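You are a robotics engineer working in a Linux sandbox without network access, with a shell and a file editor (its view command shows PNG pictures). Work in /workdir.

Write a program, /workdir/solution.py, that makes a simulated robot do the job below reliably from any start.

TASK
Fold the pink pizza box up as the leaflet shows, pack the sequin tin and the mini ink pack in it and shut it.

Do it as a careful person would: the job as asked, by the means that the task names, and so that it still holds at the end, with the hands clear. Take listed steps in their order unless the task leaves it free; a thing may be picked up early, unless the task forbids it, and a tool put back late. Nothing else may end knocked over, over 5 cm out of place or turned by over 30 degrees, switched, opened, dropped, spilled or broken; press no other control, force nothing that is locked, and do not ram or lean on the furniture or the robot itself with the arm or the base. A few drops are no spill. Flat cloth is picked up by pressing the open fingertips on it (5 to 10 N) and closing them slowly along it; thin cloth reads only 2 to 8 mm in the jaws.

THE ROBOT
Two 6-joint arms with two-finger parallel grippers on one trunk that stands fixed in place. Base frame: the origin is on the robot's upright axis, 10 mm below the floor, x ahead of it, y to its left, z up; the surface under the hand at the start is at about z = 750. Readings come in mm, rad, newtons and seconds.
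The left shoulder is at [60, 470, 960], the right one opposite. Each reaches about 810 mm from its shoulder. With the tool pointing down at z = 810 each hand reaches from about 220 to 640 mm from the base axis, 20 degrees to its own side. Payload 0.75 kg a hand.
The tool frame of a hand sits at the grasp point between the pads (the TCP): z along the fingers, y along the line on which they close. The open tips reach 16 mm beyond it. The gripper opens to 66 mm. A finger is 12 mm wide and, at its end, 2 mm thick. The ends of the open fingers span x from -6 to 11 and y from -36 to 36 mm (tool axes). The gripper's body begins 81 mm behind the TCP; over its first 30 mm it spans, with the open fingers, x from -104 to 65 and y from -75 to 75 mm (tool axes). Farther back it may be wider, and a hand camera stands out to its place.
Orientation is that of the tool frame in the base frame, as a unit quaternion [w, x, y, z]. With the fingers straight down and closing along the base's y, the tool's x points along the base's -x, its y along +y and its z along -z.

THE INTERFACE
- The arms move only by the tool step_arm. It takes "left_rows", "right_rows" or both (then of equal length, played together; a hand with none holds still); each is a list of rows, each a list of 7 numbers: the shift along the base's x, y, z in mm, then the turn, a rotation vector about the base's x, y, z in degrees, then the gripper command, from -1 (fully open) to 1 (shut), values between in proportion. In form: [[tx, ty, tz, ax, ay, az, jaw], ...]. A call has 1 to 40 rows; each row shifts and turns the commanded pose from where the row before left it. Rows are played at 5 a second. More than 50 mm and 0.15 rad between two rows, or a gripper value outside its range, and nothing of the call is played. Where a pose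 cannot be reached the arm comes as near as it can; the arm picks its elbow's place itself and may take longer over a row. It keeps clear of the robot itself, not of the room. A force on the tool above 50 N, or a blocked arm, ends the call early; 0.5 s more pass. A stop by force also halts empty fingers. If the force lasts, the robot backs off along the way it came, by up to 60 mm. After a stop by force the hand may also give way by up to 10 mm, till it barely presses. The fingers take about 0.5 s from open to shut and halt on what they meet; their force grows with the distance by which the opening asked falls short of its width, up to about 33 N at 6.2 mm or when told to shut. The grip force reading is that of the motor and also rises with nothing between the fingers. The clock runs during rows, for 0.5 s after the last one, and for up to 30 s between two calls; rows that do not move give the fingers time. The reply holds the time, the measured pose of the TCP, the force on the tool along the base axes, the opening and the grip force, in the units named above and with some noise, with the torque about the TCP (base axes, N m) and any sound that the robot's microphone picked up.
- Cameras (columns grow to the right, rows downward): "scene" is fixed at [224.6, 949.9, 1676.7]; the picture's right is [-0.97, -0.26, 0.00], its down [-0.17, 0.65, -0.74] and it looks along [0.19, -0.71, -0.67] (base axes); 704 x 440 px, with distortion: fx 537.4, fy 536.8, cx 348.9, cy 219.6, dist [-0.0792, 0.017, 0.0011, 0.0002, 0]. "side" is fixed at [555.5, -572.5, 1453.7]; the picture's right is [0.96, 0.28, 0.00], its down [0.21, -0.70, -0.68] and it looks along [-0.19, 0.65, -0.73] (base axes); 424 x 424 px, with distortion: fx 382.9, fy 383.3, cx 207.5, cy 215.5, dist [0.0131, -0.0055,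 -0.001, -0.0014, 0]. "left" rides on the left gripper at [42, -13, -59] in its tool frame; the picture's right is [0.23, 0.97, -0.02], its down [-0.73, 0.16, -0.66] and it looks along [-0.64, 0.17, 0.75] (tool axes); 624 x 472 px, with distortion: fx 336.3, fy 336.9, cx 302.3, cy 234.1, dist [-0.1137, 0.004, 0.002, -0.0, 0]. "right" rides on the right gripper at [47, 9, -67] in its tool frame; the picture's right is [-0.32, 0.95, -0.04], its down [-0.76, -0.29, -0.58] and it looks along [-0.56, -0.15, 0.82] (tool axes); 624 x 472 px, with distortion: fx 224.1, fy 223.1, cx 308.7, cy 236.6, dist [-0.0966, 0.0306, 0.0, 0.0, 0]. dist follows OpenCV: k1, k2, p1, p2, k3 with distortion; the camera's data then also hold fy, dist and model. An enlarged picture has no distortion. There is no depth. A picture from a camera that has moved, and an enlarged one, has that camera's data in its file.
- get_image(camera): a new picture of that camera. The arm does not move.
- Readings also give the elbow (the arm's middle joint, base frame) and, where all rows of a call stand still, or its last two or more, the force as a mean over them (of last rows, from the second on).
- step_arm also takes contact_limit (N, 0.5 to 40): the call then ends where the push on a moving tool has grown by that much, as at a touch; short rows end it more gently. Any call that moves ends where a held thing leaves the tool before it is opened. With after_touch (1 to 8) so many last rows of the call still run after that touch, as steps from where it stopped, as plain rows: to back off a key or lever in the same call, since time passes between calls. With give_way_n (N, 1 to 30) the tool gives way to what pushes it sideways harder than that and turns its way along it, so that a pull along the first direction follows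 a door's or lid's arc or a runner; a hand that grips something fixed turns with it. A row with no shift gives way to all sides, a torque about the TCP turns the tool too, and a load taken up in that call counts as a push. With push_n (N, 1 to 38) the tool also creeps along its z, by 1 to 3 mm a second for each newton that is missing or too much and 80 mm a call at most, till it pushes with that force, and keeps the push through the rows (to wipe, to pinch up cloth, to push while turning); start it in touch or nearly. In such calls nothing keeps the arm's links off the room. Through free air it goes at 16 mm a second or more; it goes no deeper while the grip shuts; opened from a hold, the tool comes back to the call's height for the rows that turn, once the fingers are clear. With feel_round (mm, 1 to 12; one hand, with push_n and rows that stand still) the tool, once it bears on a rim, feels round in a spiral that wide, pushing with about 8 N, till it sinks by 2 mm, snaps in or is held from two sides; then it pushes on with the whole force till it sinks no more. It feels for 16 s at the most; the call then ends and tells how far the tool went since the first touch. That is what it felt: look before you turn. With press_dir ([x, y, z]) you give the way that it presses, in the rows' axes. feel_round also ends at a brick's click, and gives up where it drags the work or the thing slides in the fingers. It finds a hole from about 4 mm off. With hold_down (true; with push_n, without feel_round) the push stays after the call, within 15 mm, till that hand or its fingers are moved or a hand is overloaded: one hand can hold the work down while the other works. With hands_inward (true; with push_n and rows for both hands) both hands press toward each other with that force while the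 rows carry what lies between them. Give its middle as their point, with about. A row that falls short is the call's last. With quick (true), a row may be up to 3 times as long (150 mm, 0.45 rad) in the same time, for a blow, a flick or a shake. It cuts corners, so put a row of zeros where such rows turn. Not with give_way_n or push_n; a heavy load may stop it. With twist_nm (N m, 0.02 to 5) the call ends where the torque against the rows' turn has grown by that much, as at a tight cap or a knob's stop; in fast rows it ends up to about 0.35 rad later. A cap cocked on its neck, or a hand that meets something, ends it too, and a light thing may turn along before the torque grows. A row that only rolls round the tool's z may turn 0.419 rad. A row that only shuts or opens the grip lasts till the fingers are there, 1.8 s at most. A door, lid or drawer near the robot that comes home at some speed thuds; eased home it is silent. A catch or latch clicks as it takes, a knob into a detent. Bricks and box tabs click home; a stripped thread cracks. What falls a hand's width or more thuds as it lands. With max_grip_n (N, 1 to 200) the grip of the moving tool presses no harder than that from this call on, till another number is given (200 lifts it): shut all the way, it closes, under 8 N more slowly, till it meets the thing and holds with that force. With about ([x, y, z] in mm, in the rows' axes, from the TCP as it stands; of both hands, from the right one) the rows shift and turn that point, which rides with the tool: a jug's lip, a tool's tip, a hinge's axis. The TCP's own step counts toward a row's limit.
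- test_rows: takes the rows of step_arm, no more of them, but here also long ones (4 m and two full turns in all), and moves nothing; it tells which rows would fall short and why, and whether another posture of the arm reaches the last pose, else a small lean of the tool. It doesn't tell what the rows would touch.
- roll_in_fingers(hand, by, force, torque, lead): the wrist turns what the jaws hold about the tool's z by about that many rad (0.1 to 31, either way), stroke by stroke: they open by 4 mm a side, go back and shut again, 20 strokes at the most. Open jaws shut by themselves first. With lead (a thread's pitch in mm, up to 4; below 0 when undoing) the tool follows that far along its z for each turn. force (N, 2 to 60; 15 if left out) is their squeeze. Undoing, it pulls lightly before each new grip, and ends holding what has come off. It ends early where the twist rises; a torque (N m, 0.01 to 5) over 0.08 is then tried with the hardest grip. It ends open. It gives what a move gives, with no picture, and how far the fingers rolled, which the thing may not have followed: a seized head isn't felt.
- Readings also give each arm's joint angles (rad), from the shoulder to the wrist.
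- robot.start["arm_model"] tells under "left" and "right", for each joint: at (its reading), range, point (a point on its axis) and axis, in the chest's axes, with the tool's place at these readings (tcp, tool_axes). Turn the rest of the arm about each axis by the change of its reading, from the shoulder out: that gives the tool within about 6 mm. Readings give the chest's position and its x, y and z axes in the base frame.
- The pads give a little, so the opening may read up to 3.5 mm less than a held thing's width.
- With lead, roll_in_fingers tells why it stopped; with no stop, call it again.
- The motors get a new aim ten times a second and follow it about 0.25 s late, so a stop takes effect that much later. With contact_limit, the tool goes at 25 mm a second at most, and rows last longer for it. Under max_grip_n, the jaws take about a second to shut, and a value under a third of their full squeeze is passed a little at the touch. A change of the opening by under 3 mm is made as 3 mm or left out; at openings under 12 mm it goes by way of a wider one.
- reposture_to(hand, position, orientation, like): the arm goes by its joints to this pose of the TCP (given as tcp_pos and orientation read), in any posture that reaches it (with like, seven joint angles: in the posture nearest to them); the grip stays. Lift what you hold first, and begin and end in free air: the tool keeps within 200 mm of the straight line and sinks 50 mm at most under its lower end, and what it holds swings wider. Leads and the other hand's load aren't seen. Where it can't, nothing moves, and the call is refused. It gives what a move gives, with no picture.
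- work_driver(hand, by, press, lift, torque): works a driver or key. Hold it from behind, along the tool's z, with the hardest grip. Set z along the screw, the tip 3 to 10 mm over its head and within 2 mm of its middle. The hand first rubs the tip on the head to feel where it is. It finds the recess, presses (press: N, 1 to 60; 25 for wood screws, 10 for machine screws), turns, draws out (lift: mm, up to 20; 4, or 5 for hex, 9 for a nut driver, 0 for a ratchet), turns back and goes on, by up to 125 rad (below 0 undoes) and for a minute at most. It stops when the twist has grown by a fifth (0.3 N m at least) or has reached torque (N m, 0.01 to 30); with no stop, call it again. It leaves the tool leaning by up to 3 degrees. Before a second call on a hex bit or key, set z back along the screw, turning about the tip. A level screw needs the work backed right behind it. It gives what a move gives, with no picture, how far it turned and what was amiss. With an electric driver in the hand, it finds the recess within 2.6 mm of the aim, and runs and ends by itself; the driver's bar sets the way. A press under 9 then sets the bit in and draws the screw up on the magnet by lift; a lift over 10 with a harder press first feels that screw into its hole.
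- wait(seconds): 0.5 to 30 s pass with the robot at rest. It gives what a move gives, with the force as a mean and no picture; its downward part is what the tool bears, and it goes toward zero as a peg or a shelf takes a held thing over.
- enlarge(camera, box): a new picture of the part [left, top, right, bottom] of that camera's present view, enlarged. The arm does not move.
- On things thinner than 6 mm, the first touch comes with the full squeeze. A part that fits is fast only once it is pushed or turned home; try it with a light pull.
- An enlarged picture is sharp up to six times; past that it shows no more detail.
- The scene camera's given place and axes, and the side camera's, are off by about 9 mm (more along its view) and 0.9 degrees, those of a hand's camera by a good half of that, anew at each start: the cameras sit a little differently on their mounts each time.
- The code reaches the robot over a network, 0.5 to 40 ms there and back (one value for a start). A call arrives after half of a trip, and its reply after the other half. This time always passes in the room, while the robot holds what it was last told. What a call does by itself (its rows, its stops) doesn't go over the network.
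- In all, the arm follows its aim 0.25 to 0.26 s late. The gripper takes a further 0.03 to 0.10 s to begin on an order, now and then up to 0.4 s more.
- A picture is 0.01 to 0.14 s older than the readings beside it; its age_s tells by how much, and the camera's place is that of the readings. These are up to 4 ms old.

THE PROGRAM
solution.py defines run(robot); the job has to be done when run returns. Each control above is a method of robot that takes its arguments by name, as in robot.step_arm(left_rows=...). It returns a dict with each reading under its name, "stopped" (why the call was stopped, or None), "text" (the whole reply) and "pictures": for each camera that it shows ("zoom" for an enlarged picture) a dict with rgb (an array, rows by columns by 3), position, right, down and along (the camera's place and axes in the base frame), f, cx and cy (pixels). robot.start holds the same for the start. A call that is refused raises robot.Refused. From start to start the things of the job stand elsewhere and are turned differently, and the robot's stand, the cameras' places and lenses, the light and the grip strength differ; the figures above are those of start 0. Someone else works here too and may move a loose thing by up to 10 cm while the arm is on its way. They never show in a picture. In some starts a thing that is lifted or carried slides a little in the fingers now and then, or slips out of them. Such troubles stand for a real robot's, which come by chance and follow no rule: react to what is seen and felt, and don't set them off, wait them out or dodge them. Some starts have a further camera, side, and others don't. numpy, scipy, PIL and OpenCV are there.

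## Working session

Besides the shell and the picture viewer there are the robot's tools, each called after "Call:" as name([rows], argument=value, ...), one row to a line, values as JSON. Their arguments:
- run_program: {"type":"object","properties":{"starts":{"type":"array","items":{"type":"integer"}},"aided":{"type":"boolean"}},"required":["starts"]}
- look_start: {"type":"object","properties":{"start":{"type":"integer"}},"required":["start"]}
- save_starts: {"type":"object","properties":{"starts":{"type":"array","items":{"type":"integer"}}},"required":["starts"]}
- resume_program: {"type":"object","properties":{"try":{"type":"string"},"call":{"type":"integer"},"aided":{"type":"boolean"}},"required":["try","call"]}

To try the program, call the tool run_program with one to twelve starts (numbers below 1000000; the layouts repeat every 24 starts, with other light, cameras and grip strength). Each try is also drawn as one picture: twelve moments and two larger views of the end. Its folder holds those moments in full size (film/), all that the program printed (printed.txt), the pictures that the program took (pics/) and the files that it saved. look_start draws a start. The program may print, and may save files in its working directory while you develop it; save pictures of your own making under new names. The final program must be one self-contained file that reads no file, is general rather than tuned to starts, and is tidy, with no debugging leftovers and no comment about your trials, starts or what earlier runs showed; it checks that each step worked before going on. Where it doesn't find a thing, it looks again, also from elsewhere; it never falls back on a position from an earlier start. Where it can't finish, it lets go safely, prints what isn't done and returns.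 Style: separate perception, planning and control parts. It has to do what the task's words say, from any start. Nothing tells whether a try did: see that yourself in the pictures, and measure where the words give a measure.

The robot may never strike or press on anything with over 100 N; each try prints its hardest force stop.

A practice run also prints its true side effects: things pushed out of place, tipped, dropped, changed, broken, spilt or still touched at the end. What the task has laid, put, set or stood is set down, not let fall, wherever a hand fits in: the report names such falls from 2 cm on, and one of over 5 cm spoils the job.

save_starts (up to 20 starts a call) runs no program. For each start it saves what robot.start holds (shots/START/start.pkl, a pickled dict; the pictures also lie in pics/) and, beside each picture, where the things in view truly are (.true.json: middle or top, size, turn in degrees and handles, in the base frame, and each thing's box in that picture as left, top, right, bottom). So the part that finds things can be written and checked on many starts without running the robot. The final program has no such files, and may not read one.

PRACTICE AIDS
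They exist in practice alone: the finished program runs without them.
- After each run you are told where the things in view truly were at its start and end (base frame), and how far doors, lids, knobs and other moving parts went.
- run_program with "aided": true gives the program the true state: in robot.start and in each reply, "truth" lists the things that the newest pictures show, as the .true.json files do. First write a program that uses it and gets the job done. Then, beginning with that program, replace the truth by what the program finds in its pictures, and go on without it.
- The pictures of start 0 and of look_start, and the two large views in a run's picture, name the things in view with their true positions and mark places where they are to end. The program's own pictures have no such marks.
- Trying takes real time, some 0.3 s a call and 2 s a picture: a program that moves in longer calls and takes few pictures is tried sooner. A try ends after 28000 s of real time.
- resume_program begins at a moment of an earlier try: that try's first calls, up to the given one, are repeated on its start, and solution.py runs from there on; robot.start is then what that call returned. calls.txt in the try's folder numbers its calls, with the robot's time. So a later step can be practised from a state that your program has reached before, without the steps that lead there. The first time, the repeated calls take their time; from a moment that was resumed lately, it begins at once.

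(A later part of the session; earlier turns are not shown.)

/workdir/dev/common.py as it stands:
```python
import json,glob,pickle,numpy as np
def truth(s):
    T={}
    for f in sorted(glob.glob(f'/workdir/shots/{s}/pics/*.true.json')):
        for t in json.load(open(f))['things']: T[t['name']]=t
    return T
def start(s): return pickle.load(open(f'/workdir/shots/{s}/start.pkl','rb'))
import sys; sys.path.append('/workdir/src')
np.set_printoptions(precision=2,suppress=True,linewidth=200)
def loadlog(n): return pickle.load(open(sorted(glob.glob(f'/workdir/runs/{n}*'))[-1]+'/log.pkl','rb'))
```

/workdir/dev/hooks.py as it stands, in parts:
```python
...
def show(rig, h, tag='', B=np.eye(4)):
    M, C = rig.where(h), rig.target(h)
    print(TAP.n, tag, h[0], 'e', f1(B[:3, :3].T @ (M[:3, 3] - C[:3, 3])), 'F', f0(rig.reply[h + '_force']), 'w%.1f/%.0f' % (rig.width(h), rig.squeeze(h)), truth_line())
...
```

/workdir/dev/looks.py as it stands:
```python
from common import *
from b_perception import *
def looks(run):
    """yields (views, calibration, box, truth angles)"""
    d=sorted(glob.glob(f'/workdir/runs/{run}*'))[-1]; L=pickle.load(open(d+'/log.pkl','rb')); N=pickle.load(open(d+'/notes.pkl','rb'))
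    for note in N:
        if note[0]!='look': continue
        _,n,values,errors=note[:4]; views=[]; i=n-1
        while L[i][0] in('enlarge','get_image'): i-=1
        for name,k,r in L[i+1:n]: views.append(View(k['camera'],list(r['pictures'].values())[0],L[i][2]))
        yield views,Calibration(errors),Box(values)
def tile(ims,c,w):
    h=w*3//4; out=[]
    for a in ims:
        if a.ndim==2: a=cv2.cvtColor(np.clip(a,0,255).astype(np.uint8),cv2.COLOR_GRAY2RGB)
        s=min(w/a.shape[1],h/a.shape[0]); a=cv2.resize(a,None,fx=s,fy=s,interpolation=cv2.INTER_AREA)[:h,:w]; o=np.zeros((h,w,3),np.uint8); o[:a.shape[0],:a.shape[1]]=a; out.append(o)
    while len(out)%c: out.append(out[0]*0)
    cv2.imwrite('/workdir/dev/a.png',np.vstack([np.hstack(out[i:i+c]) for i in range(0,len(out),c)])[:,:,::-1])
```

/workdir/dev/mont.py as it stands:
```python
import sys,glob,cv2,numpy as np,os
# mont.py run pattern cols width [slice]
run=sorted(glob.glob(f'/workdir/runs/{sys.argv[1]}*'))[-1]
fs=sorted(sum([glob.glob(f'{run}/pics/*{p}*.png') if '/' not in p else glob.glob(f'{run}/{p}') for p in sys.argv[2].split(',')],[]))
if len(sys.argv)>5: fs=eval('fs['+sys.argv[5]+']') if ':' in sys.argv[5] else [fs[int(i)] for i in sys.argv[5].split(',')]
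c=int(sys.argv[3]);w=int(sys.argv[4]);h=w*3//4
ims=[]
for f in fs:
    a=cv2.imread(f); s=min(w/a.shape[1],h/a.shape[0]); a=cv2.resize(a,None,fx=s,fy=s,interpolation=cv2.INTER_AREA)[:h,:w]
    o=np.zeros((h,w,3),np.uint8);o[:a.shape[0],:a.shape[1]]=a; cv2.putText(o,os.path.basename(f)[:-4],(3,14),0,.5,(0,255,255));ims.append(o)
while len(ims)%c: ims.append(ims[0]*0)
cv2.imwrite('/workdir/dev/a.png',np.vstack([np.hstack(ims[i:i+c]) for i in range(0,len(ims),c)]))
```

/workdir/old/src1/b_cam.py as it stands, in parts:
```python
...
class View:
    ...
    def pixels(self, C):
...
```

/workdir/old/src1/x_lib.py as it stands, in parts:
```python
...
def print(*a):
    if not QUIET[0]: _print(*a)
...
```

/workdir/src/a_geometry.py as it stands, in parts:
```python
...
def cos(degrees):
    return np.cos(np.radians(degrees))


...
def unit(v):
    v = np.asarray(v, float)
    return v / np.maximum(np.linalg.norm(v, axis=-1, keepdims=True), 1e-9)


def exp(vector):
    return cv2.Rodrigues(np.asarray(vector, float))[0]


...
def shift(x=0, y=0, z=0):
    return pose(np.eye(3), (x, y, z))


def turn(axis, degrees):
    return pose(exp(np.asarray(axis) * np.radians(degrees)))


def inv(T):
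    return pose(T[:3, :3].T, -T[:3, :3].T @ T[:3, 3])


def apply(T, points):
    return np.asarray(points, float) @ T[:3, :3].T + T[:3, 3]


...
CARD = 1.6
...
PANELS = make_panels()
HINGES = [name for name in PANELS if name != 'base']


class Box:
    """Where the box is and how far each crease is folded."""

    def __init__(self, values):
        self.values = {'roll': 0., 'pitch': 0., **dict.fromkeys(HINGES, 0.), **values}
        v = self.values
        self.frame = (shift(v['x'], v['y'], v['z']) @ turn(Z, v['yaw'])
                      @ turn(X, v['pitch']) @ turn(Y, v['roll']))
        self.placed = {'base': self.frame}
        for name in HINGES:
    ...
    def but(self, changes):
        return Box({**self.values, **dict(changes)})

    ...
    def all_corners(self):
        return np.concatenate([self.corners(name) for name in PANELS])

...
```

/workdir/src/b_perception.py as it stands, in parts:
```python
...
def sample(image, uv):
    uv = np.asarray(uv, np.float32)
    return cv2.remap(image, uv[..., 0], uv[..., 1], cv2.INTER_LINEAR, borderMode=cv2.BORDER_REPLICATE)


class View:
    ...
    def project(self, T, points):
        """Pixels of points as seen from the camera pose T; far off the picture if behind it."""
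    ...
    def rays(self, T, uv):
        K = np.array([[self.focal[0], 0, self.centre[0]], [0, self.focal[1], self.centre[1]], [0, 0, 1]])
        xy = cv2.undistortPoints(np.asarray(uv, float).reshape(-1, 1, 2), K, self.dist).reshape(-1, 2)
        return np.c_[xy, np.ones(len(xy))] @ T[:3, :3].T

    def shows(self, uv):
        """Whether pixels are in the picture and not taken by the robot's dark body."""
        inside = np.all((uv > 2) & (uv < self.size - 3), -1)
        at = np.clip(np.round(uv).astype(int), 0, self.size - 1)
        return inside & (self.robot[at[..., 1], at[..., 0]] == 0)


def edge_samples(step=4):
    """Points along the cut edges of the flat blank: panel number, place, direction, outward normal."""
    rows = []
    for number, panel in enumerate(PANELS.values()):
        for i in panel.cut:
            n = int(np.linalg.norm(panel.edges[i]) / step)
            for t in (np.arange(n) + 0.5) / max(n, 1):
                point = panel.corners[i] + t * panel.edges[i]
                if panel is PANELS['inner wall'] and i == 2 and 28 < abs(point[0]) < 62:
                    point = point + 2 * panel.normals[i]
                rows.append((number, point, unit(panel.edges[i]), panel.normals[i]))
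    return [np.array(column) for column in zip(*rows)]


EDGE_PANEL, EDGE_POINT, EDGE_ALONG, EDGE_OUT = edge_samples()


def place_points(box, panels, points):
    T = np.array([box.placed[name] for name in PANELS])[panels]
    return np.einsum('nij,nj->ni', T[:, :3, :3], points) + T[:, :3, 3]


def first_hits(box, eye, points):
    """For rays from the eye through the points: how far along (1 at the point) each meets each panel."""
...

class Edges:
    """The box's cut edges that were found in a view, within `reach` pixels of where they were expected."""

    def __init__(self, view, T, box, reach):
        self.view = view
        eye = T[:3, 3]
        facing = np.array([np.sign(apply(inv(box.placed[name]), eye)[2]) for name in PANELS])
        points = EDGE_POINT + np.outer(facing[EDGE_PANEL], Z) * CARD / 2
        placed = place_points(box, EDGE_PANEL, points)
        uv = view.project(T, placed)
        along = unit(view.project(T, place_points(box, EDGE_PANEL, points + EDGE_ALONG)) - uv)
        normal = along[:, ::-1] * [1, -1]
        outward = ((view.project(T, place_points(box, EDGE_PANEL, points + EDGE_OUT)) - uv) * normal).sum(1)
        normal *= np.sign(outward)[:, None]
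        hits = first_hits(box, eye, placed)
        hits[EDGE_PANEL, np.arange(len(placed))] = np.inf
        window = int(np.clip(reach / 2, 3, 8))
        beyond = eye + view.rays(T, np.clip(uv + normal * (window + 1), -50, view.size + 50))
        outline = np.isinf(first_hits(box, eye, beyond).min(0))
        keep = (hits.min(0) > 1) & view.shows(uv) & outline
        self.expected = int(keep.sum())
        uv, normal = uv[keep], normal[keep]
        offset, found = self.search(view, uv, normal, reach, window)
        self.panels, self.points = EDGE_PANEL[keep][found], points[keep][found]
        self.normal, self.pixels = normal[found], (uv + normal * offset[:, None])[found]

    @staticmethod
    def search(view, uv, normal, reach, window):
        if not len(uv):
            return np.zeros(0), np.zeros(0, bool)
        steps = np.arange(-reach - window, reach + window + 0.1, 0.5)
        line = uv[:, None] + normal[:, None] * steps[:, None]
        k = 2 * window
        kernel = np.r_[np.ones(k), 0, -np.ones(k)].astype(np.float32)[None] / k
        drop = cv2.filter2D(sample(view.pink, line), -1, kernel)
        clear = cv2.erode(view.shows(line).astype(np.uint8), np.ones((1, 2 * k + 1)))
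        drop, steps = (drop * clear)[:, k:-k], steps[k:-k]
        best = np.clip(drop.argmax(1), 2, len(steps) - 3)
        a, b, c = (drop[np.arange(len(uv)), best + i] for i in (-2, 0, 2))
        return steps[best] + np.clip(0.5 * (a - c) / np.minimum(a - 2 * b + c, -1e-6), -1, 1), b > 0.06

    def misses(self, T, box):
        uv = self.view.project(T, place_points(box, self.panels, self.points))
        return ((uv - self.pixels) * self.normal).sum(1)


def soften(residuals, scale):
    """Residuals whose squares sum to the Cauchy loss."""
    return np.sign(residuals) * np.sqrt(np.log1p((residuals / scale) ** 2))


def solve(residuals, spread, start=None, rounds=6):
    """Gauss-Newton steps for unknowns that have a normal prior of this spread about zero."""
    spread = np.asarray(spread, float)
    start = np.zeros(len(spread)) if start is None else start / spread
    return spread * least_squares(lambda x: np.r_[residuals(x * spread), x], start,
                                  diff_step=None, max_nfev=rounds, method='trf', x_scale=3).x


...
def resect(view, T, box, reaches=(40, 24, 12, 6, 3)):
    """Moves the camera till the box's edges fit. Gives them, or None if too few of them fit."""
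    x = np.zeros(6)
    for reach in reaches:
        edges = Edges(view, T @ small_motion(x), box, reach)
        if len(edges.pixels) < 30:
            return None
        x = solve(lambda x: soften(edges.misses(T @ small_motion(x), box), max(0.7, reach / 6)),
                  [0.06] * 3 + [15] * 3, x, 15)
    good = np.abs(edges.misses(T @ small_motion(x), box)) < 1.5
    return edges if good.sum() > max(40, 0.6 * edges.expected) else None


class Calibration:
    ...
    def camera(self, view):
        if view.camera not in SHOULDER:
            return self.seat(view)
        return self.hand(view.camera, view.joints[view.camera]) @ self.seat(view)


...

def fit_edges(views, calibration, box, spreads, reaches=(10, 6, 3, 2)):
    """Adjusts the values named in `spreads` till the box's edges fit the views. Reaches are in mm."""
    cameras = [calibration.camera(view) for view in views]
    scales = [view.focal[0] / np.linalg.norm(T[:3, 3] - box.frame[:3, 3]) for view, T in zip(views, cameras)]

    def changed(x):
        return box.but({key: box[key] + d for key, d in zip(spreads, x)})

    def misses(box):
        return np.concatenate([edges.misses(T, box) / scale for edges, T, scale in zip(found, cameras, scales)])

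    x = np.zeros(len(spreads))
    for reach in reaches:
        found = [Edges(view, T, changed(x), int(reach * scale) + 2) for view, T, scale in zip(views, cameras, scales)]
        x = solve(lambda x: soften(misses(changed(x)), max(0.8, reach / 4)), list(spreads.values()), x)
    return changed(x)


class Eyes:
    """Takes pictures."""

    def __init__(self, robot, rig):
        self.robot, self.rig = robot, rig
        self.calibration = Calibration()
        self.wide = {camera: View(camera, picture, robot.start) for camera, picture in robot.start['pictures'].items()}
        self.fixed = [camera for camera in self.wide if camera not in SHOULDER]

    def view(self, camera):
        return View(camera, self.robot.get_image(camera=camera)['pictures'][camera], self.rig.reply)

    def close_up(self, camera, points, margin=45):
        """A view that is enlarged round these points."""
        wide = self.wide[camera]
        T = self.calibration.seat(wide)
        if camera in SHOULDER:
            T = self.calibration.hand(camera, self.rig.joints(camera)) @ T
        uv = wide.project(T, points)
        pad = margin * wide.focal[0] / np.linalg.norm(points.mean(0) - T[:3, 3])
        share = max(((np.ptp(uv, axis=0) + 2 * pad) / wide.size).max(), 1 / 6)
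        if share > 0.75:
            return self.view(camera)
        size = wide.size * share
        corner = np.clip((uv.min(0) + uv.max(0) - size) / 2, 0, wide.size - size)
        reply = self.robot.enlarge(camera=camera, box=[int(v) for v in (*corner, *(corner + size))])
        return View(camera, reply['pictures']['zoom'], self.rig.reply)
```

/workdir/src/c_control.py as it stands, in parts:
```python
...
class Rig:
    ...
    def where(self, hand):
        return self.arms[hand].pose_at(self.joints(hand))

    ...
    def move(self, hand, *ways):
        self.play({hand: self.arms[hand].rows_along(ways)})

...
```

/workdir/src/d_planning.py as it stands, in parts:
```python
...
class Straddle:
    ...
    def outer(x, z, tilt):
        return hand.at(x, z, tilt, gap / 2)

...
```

View /workdir/dev/a.png

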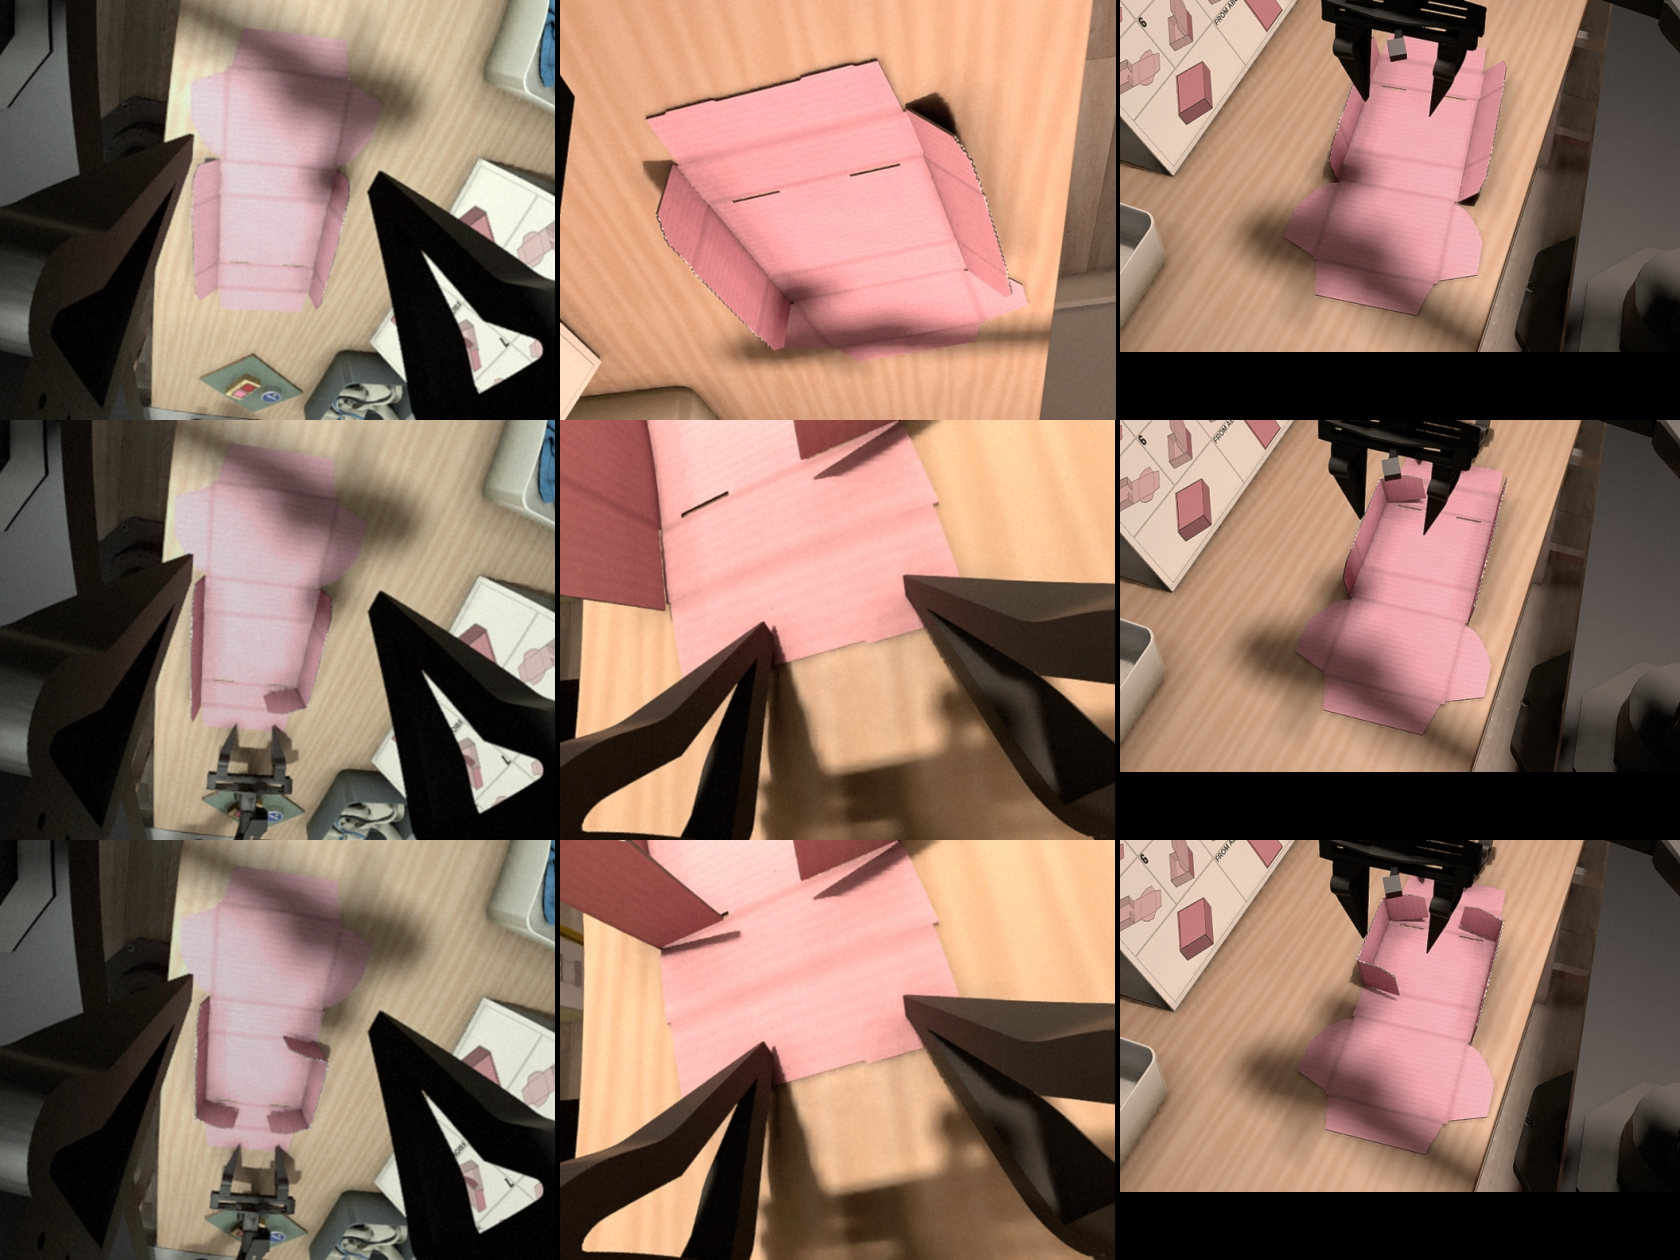

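```bash
cd /workdir && python - <<'E'
p='src/b_perception.py'; s=open(p).read()
a=s.index("def edge_samples"); b=s.index("def place_points")
s=s[:a]+'''def edge_samples(step=4):
    """Points along the cuts and creases of the flat blank: panel number, place, direction, outward normal."""
    rows = []
    for number, name in enumerate(HINGES, 1):
        panel = PANELS[name]
        for i in (0, *panel.cut):
            n = int(np.linalg.norm(panel.edges[i]) / step)
            for t in (np.arange(n) + 0.5) / max(n, 1):
                point = panel.corners[i] + t * panel.edges[i]
                if name == 'inner wall' and i == 2 and 28 < abs(point[0]) < 62:
                    point = point + 2 * panel.normals[i]
                rows.append((number, point, unit(panel.edges[i]), panel.normals[i]))
    return [np.array(column) for column in zip(*rows)]


EDGE_PANEL, EDGE_POINT, EDGE_ALONG, EDGE_OUT = edge_samples()


'''+s[b:]
a=s.index("class Edges"); b=s.index("def soften")
s=s[:a]+'''class Edges:
    """The box's edges that were found in a view, within `reach` pixels of where they were expected.

    The outline shows as a drop in pinkness, an edge in front of other card as a step in brightness.
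    """

    def __init__(self, view, T, box, reach, without=()):
        self.view = view
        eye = T[:3, 3]
        absent = np.isin(list(PANELS), list(without))
        facing = np.array([np.sign(apply(inv(box.placed[name]), eye)[2]) for name in PANELS])
        faces = np.array([box.placed[name][:3, 2] for name in PANELS]) * facing[:, None]
        points = EDGE_POINT + np.outer(facing[EDGE_PANEL], Z) * CARD / 2
        placed = place_points(box, EDGE_PANEL, points)
        uv = view.project(T, placed)
        along = unit(view.project(T, place_points(box, EDGE_PANEL, points + EDGE_ALONG)) - uv)
        normal = along[:, ::-1] * [1, -1]
        outward = ((view.project(T, place_points(box, EDGE_PANEL, points + EDGE_OUT)) - uv) * normal).sum(1)
        normal *= np.sign(outward)[:, None]
        window = int(np.clip(reach / 2, 3, 8))
        hits = first_hits(box, eye, placed)
        beyond = first_hits(box, eye, eye + view.rays(T, np.clip(uv + normal * (window + 1), -50, view.size + 50)))
        hits[absent] = beyond[absent] = hits[EDGE_PANEL, np.arange(len(placed))] = np.inf
        outline = np.isinf(beyond.min(0))
        distinct = outline | ((faces[EDGE_PANEL] * faces[beyond.argmin(0)]).sum(1) < cos(30))
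        keep = (hits.min(0) > 0.997) & view.shows(uv) & distinct & ~absent[EDGE_PANEL]
        uv, normal, self.expected = uv[keep], normal[keep], EDGE_PANEL[keep]
        offset, self.strength = self.search(view, uv, normal, outline[keep], reach, window)
        found = self.strength > 1
        self.panels, self.points, self.outline = self.expected[found], points[keep][found], outline[keep][found]
        self.normal, self.pixels = normal[found], (uv + normal * offset[:, None])[found]

    @staticmethod
    def search(view, uv, normal, outline, reach, window):
        if not len(uv):
            return np.zeros(0), np.zeros(0)
        steps = np.arange(-reach - window - 1, reach + window + 1.1, 0.5)
        line = uv[:, None] + normal[:, None] * steps[:, None]
        k = 2 * window
        kernel = np.r_[np.ones(k), 0, -np.ones(k)].astype(np.float32)[None] / k
        drop = np.where(outline[:, None], cv2.filter2D(sample(view.pink, line), -1, kernel) / 0.06,
                        np.abs(cv2.filter2D(sample(view.light, line), -1, kernel)) / 0.1)
        clear = cv2.erode(view.shows(line).astype(np.uint8), np.ones((1, 2 * k + 1)))
        drop, steps = (drop * clear)[:, k:-k], steps[k:-k]
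        best = drop[:, 2:-2].argmax(1) + 2
        a, b, c = (drop[np.arange(len(uv)), best + i] for i in (-2, 0, 2))
        offset = steps[best] + np.clip(0.5 * (a - c) / np.minimum(a - 2 * b + c, -1e-6), -1, 1)
        return offset, np.where(b >= np.maximum(a, c), b, 0)

    def misses(self, T, box):
        uv = self.view.project(T, place_points(box, self.panels, self.points))
        return ((uv - self.pixels) * self.normal).sum(1)


'''+s[b:]
s=s.replace("0.6 * edges.expected","0.6 * len(edges.expected)")
a=s.index("def fit_edges"); b=s.index("class Eyes")
s=s[:a]+'''class Tracker:
    """Fits the half-folded box to views from calibrated cameras. Reaches and tolerances are in mm."""

    def __init__(self, views, calibration, pink_levels, near):
        self.sights = []
        for view in views:
            T = calibration.camera(view)
            self.sights.append((view, T, view.focal[0] / np.linalg.norm(T[:3, 3] - near)))
        self.masks = [(np.clip((view.pink - pink_levels[view.camera]) / 0.04, -1, 1) * (view.robot == 0))[::4, ::4]
                      for view in views]

    def overlap(self, corners):
        """How much more pink than other things there is in the silhouette."""
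        total = 0
        for (view, T, scale), mask in zip(self.sights, self.masks):
            shape = np.zeros(mask.shape, np.uint8)
            for outline in np.split(view.project(T, corners).astype(np.int32), CORNER_COUNTS[:-1]):
                cv2.fillConvexPoly(shape, outline, 1, shift=2)
            total += mask[shape > 0].sum() / scale ** 2
        return total

    def slide(self, box):
        """Slides and turns the box onto the pink."""
        corners = apply(inv(box.frame), box.all_corners())
        moves = np.array([(x, y, a / 3) for x in (0, -1, 1) for y in (0, -1, 1) for a in (0, -1, 1)])
        place, step = np.array([box['x'], box['y'], box['yaw']]), 48
        while step > 2:
            best = np.argmax([self.overlap(apply(shift(x, y, box['z']) @ turn(Z, yaw), corners))
                              for x, y, yaw in place + step * moves])
            place, step = place + step * moves[best], step if best else step / 2
        return box.but(zip(('x', 'y', 'yaw'), place))

    def edges(self, box, reach, without):
        return [Edges(view, T, box, max(1, round(reach * scale)), without) for view, T, scale in self.sights]

    def support(self, box, without=(), tolerance=1.5):
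        """For each panel: how many of its edge points should show, and how many of them do."""
        expected = found = np.zeros(len(PANELS))
        for edges, (_, T, scale) in zip(self.edges(box, tolerance + 1, without), self.sights):
            closeness = np.exp(-0.5 * (edges.misses(T, box) / scale / tolerance) ** 2)
            expected = expected + np.bincount(edges.expected, minlength=len(PANELS))
            found = found + np.bincount(edges.panels, closeness, len(PANELS))
        return expected, found

    def evidence(self, box, without=(), tolerance=1.5):
        expected, found = self.support(box, without, tolerance)
        return found.sum() - 0.3 * expected.sum()

    def refine(self, box, spreads, reaches, without=()):
        """Adjusts the values named in `spreads` till the edges fit."""
        def changed(x):
            return box.but({key: box[key] + d for key, d in zip(spreads, x)})

        def residuals(x):
            moved = changed(x)
            return np.concatenate([soften(edges.misses(T, moved) / scale, max(0.8, reach / 4))
                                   * np.where(edges.outline, 1, 0.5) for edges, (_, T, scale) in zip(found, self.sights)])

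        x = np.zeros(len(spreads))
        for reach in reaches:
            found = self.edges(changed(x), reach, without)
            x = solve(residuals, list(spreads.values()), x)
        return changed(x)

    def scan(self, box, names):
        """Tries all angles of these creases, from the base outward."""
        names = [name for name in HINGES if name in names]
        for i, name in enumerate(names):
            without = hanging_on(names[i + 1:])
            box = max((box.but({name: angle}) for angle in (box[name], *range(-4, 125, 4))),
                      key=lambda bent: self.evidence(bent, without, 2) - 0.02 * abs(bent[name] - box[name]))
            box = self.refine(box, {name: 3}, (3,), without)
        return box

    def track(self, box, loose):
        """The box as it is now, and the share of its edges that show. The creases `loose` may have changed much."""
        place, without = {'x': 15, 'y': 15, 'yaw': 6}, hanging_on(loose)
        box = max((self.refine(start, place, (16, 8, 4, 2), without) for start in (box, self.slide(box))),
                  key=lambda moved: self.evidence(moved, without))
        for _ in range(2):
            box = self.refine(self.scan(box, loose), {**place, **dict.fromkeys(HINGES, 2)}, (4, 2))
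            expected, found = self.support(box)
            loose = [name for name, e, f in zip(PANELS, expected, found) if f < 0.4 * e - 3]
            if not loose:
                break
        return box, found.sum() / max(expected.sum(), 150)


'''+s[b:]
open(p,'w').write(s)
p='src/a_geometry.py'; s=open(p).read()
s=s.replace('''HINGES = [name for name in PANELS if name != 'base']
''','''HINGES = [name for name in PANELS if name != 'base']
CORNER_COUNTS = np.cumsum([len(panel.corners) for panel in PANELS.values()])


def hanging_on(names):
    """These panels and all that move with them."""
    found = []
    for name in HINGES:
        if name in names or PANELS[name].parent in found:
            found.append(name)
    return found
''')
open(p,'w').write(s)
E
cd dev && python -c "
from common import *
from a_geometry import *
for n in HINGES:
    p=PANELS[n]; print(n,[i for i in range(len(p.corners)) if abs(apply(p.unhinge,p.corners[i]+p.edges[i]/2)[0])<.1],end='; ')
"
```

```text
front wall [0]; wall top [0]; inner wall [0]; back wall [0]; lid [0]; lid flap [0]; left side [0]; left front ear [0]; left back ear [0]; left lid wing [0]; right side [0]; right front ear [0]; right back ear [0]; right lid wing [0]; 
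```

```bash
cd /workdir/dev && cat > t2.py <<'E'
from looks import *
import time
ab=lambda n:''.join(w[0] for w in n.split()).upper() if ' ' in n or n=='lid' else n
def levels(views,cal,box):
    out={}
    for v in views:
        e=Edges(v,cal.camera(v),box,4); m=e.outline
        out[v.camera]=np.median(sample(v.pink,np.stack([e.pixels[m]+s*5*e.normal[m] for s in(1,-1)])).mean(0))
    return out
v,c,b=next(looks('041')); LV=levels(v,c,b); print(LV)
rng=np.random.default_rng(int(sys.argv[1])); prev=b.but({'left side':0})
for run in sys.argv[2:]:
  for views,cal,box in looks(run):
    loose=[n for n in HINGES if abs(box[n]-prev[n])>8]
    g=prev.but({'x':box['x']+rng.uniform(-70,70),'y':box['y']+rng.uniform(-70,70),'yaw':box['yaw']+rng.uniform(-25,25)})
    t=time.time(); est,q=Tracker(views,cal,LV,box.frame[:3,3]).track(g,loose)
    print(run,[ab(n) for n in loose],'q%.2f %.1fs'%(q,time.time()-t),' '.join('%.1f'%(est[k]-box[k]) for k in('x','y','yaw')),' '.join('%s %.0f/%.0f'%(ab(n),est[n],box[n]) for n in HINGES if abs(est[n]-box[n])>2))
    prev=box
E
python t2.py 0 041 043 044 045 046 047 049 050 051 052 053
```

```text
{'left': np.float32(0.031887632), 'right': np.float32(0.08635492), 'scene': np.float32(0.08547134)}
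041 ['LS'] q0.81 0.9s 0.0 -0.1 -0.0 
041 ['LS'] q0.79 0.9s 0.2 -0.0 0.0 
041 [] q0.85 0.5s 0.1 -0.0 0.0 
041 ['LS'] q0.85 0.9s -0.2 -0.1 -0.0 
041 [] q0.86 0.5s -0.2 -0.1 -0.0 
041 ['RFE'] q0.77 0.9s -0.1 0.2 0.0 FW -3/-0 WT 4/0 IW 3/0
041 ['LFE'] q0.82 0.9s -0.4 0.3 -0.1 LFE 80/77 RLW -2/1
041 ['RBE'] q0.76 0.9s -0.2 -0.2 -0.1 
041 ['LBE'] q0.80 0.8s -0.2 0.3 -0.0 L -2/-0 LBE 79/77
043 ['IW'] q0.83 0.9s -0.1 -0.1 -0.1 IW 21/17
043 [] q0.82 0.5s -0.2 -0.1 -0.1 
044 ['IW'] q0.80 1.5s -0.3 0.1 -0.1 LFE 81/77 LLW -5/0 RFE 80/77
045 ['FW', 'WT', 'IW', 'LS', 'LFE', 'RS', 'RFE'] q0.71 3.7s 0.0 0.0 0.0 FW 121/67 WT -5/86 LFE 109/100 RFE 114/101
046 ['FW', 'WT', 'IW', 'LS', 'LFE', 'RS', 'RFE'] q0.75 3.3s -0.3 0.0 -0.1 FW 32/28 WT 27/-0 IW -0/16 LFE 81/77
046 ['FW', 'WT', 'IW'] q0.71 1.8s -0.5 -0.1 -0.1 FW 54/51 WT 34/46 IW 16/6
047 ['FW', 'WT', 'LBE', 'RBE'] q0.69 3.7s 0.1 0.0 0.0 FW 33/-1
047 ['IW'] q0.83 0.9s -0.2 0.0 -0.0 IW 22/19
047 ['FW', 'IW'] q0.83 1.3s -0.1 -0.0 -0.0 
047 [] q0.75 0.5s -0.1 0.3 -0.0 
049 ['FW', 'WT', 'IW'] q0.69 2.8s -0.1 -0.0 -0.1 FW 103/52 WT 1/23 IW -0/76 LFE 85/88
050 ['FW', 'WT', 'IW', 'RS'] q0.68 3.2s 0.2 -0.0 0.0 FW 94/90 WT 34/88 IW 4/91 LFE 84/90 LLW -3/0 RFE 84/90
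051 ['BW'] q0.71 1.5s 0.1 0.7 0.0 WT 87/85 IW 92/94 LFE 82/90 RFE 84/90
051 ['RLW'] q0.78 0.9s 0.0 0.4 -0.1 
052 [] q0.72 0.5s 0.6 0.4 0.1 RFE 86/90
052 ['LLW'] q0.70 1.0s 0.6 -0.1 -0.3 LLW 84/87
052 ['LF'] q0.75 1.0s 0.1 0.0 -0.2 L 2/-0
053 [] q0.79 0.5s 0.4 -0.6 0.1 L 2/-1 RFE 86/90
053 ['WT', 'IW', 'BW', 'L', 'LF'] q0.76 2.6s 0.5 -1.6 -0.5 WT 53/96 IW 32/84 L 87/93 LF 71/87 LBE 85/90 RBE 86/90
```

```bash
cd /workdir && python - <<'E'
p='src/b_perception.py'; s=open(p).read()
a=s.index("    def scan(self"); b=s.index("class Eyes")
s=s[:a]+'''    def scan(self, box, names, afresh):
        """Tries all angles of these creases from the base outward; afresh, without the panels still to come."""
        names = [name for name in HINGES if name in names]
        for i, name in enumerate(names):
            without = hanging_on(names[i + 1:]) if afresh else ()
            box = max((box.but({name: angle}) for angle in (box[name], *range(0, 125, 4))),
                      key=lambda bent: self.evidence(bent, without, 2) - 0.02 * abs(bent[name] - box[name]))
            box = self.refine(box, {name: 3}, (3,), without)
        return box

    def track(self, box, expected, locked):
        """The box as it is now, and the share of its edges that show.

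        `expected` holds the values that the last action should have changed, `locked` the creases that cannot move.
        """
        def polish(box):
            bent = [name for name in HINGES if abs(box[name]) > 1 and name not in locked]
            return self.refine(box, {**place, **dict.fromkeys(bent, 2)}, (4, 2))

        angles = {name: expected[name] for name in HINGES if name in expected}
        place, without = {'x': 15, 'y': 15, 'yaw': 6}, hanging_on(angles)
        starts = [box.but(expected)] + [box] * ('x' in expected)
        located = max((self.refine(start, place, (16, 8, 4, 2), without) for start in (*starts, *map(self.slide, starts))),
                      key=lambda moved: self.evidence(moved, without))
        guesses = [located.but(angles)] + [located.but({name: box[name] for name in angles})] * (len(angles) > 1)
        guesses += [self.scan(located, angles, True)] * (len(angles) > 1)
        box = max((polish(self.scan(guess, angles, False)) for guess in guesses), key=self.evidence)
        amiss = [name for name, e, f in zip(PANELS, *self.support(box)) if f < 0.4 * e - 3]
        amiss = {*amiss, *(PANELS[name].parent for name in amiss)} - {'base', *locked}
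        if amiss:
            box = max((box, *(polish(self.scan(box, amiss, afresh)) for afresh in (False, True))),
                      key=lambda guess: self.evidence(guess) + 5 * (guess is box))
        expected, found = self.support(box)
        return box, found.sum() / max(expected.sum(), 150)


'''+s[b:]
open(p,'w').write(s)
p='dev/t2.py'; s=open(p).read()
s=s.replace("track(g,loose)","track(g,{n:box[n]+rng.uniform(-12,12) for n in loose},())")
open(p,'w').write(s)
E
cd dev; python t2.py 1 041 045 046 047 049 050 051 052 053 | tail -17; ls ../runs | grep -v start0 | tr '\n' ' '; python mont.py 031 left,right 4 400 2:18
```

```text
041 ['LBE'] q0.79 1.3s -0.1 0.0 0.0 
045 ['FW', 'WT', 'LS', 'LFE', 'RS', 'RFE'] q0.75 12.7s -0.2 -0.1 -0.0 LFE 104/100
046 ['FW', 'WT', 'IW', 'LS', 'LFE', 'RS', 'RFE'] q0.80 13.1s -0.2 -0.1 -0.1 WT 5/-0 IW 8/16 LFE 80/77
046 ['FW', 'WT', 'IW'] q0.72 8.0s -0.6 -0.1 -0.2 WT 38/46 IW 15/6
047 ['FW', 'WT', 'LBE', 'RBE'] q0.79 7.8s -0.1 -0.1 -0.0 IW 3/0 LFE 85/88
047 ['IW'] q0.83 1.3s -0.2 0.1 -0.0 IW 23/19
047 ['FW', 'IW'] q0.83 4.2s -0.1 0.0 -0.0 IW 10/7
047 [] q0.76 0.5s -0.1 0.2 -0.0 
049 ['FW', 'WT', 'IW'] q0.75 8.0s -0.2 -0.1 -0.1 WT 29/23 IW 71/76
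050 ['FW', 'WT', 'IW', 'RS'] q0.75 10.9s 0.2 -0.0 0.0 WT 106/88 IW 74/91 LFE 83/90 LLW -2/0 RFE 84/90
051 ['BW'] q0.71 3.4s 0.2 0.4 0.0 WT 88/85 IW 91/94 LFE 83/90 RFE 86/90
051 ['RLW'] q0.77 1.3s 0.0 0.4 -0.0 
052 [] q0.72 0.5s 0.7 0.4 0.1 RFE 86/90
052 ['LLW'] q0.70 1.5s 0.6 -0.2 -0.4 LLW 83/87
052 ['LF'] q0.75 1.6s 0.1 0.0 -0.2 L 2/-0
053 [] q0.78 0.5s 0.4 -0.5 0.2 RFE 86/90
053 ['WT', 'IW', 'BW', 'L', 'LF'] q0.81 11.4s 0.6 -1.7 -0.2 WT 105/96 IW 79/84 LF 37/87 LFE 93/90 LBE 84/90 LLW 84/88 RBE 86/90 RLW 67/88
003_start16 004_start17 005_start7 006_start7 007_start12 007_start18 007_start7 008_start7 009_start7 010_start7 011_start7 012_start7 013_start7 014_start7 015_start7 016_start7 017_start7 018_start7 019_start7 020_start7 021_start7 022_start7 023_start7 024_start7 025_start7 026_start7 027_start7 028_start7 029_start7 030_start12 030_start7 
```

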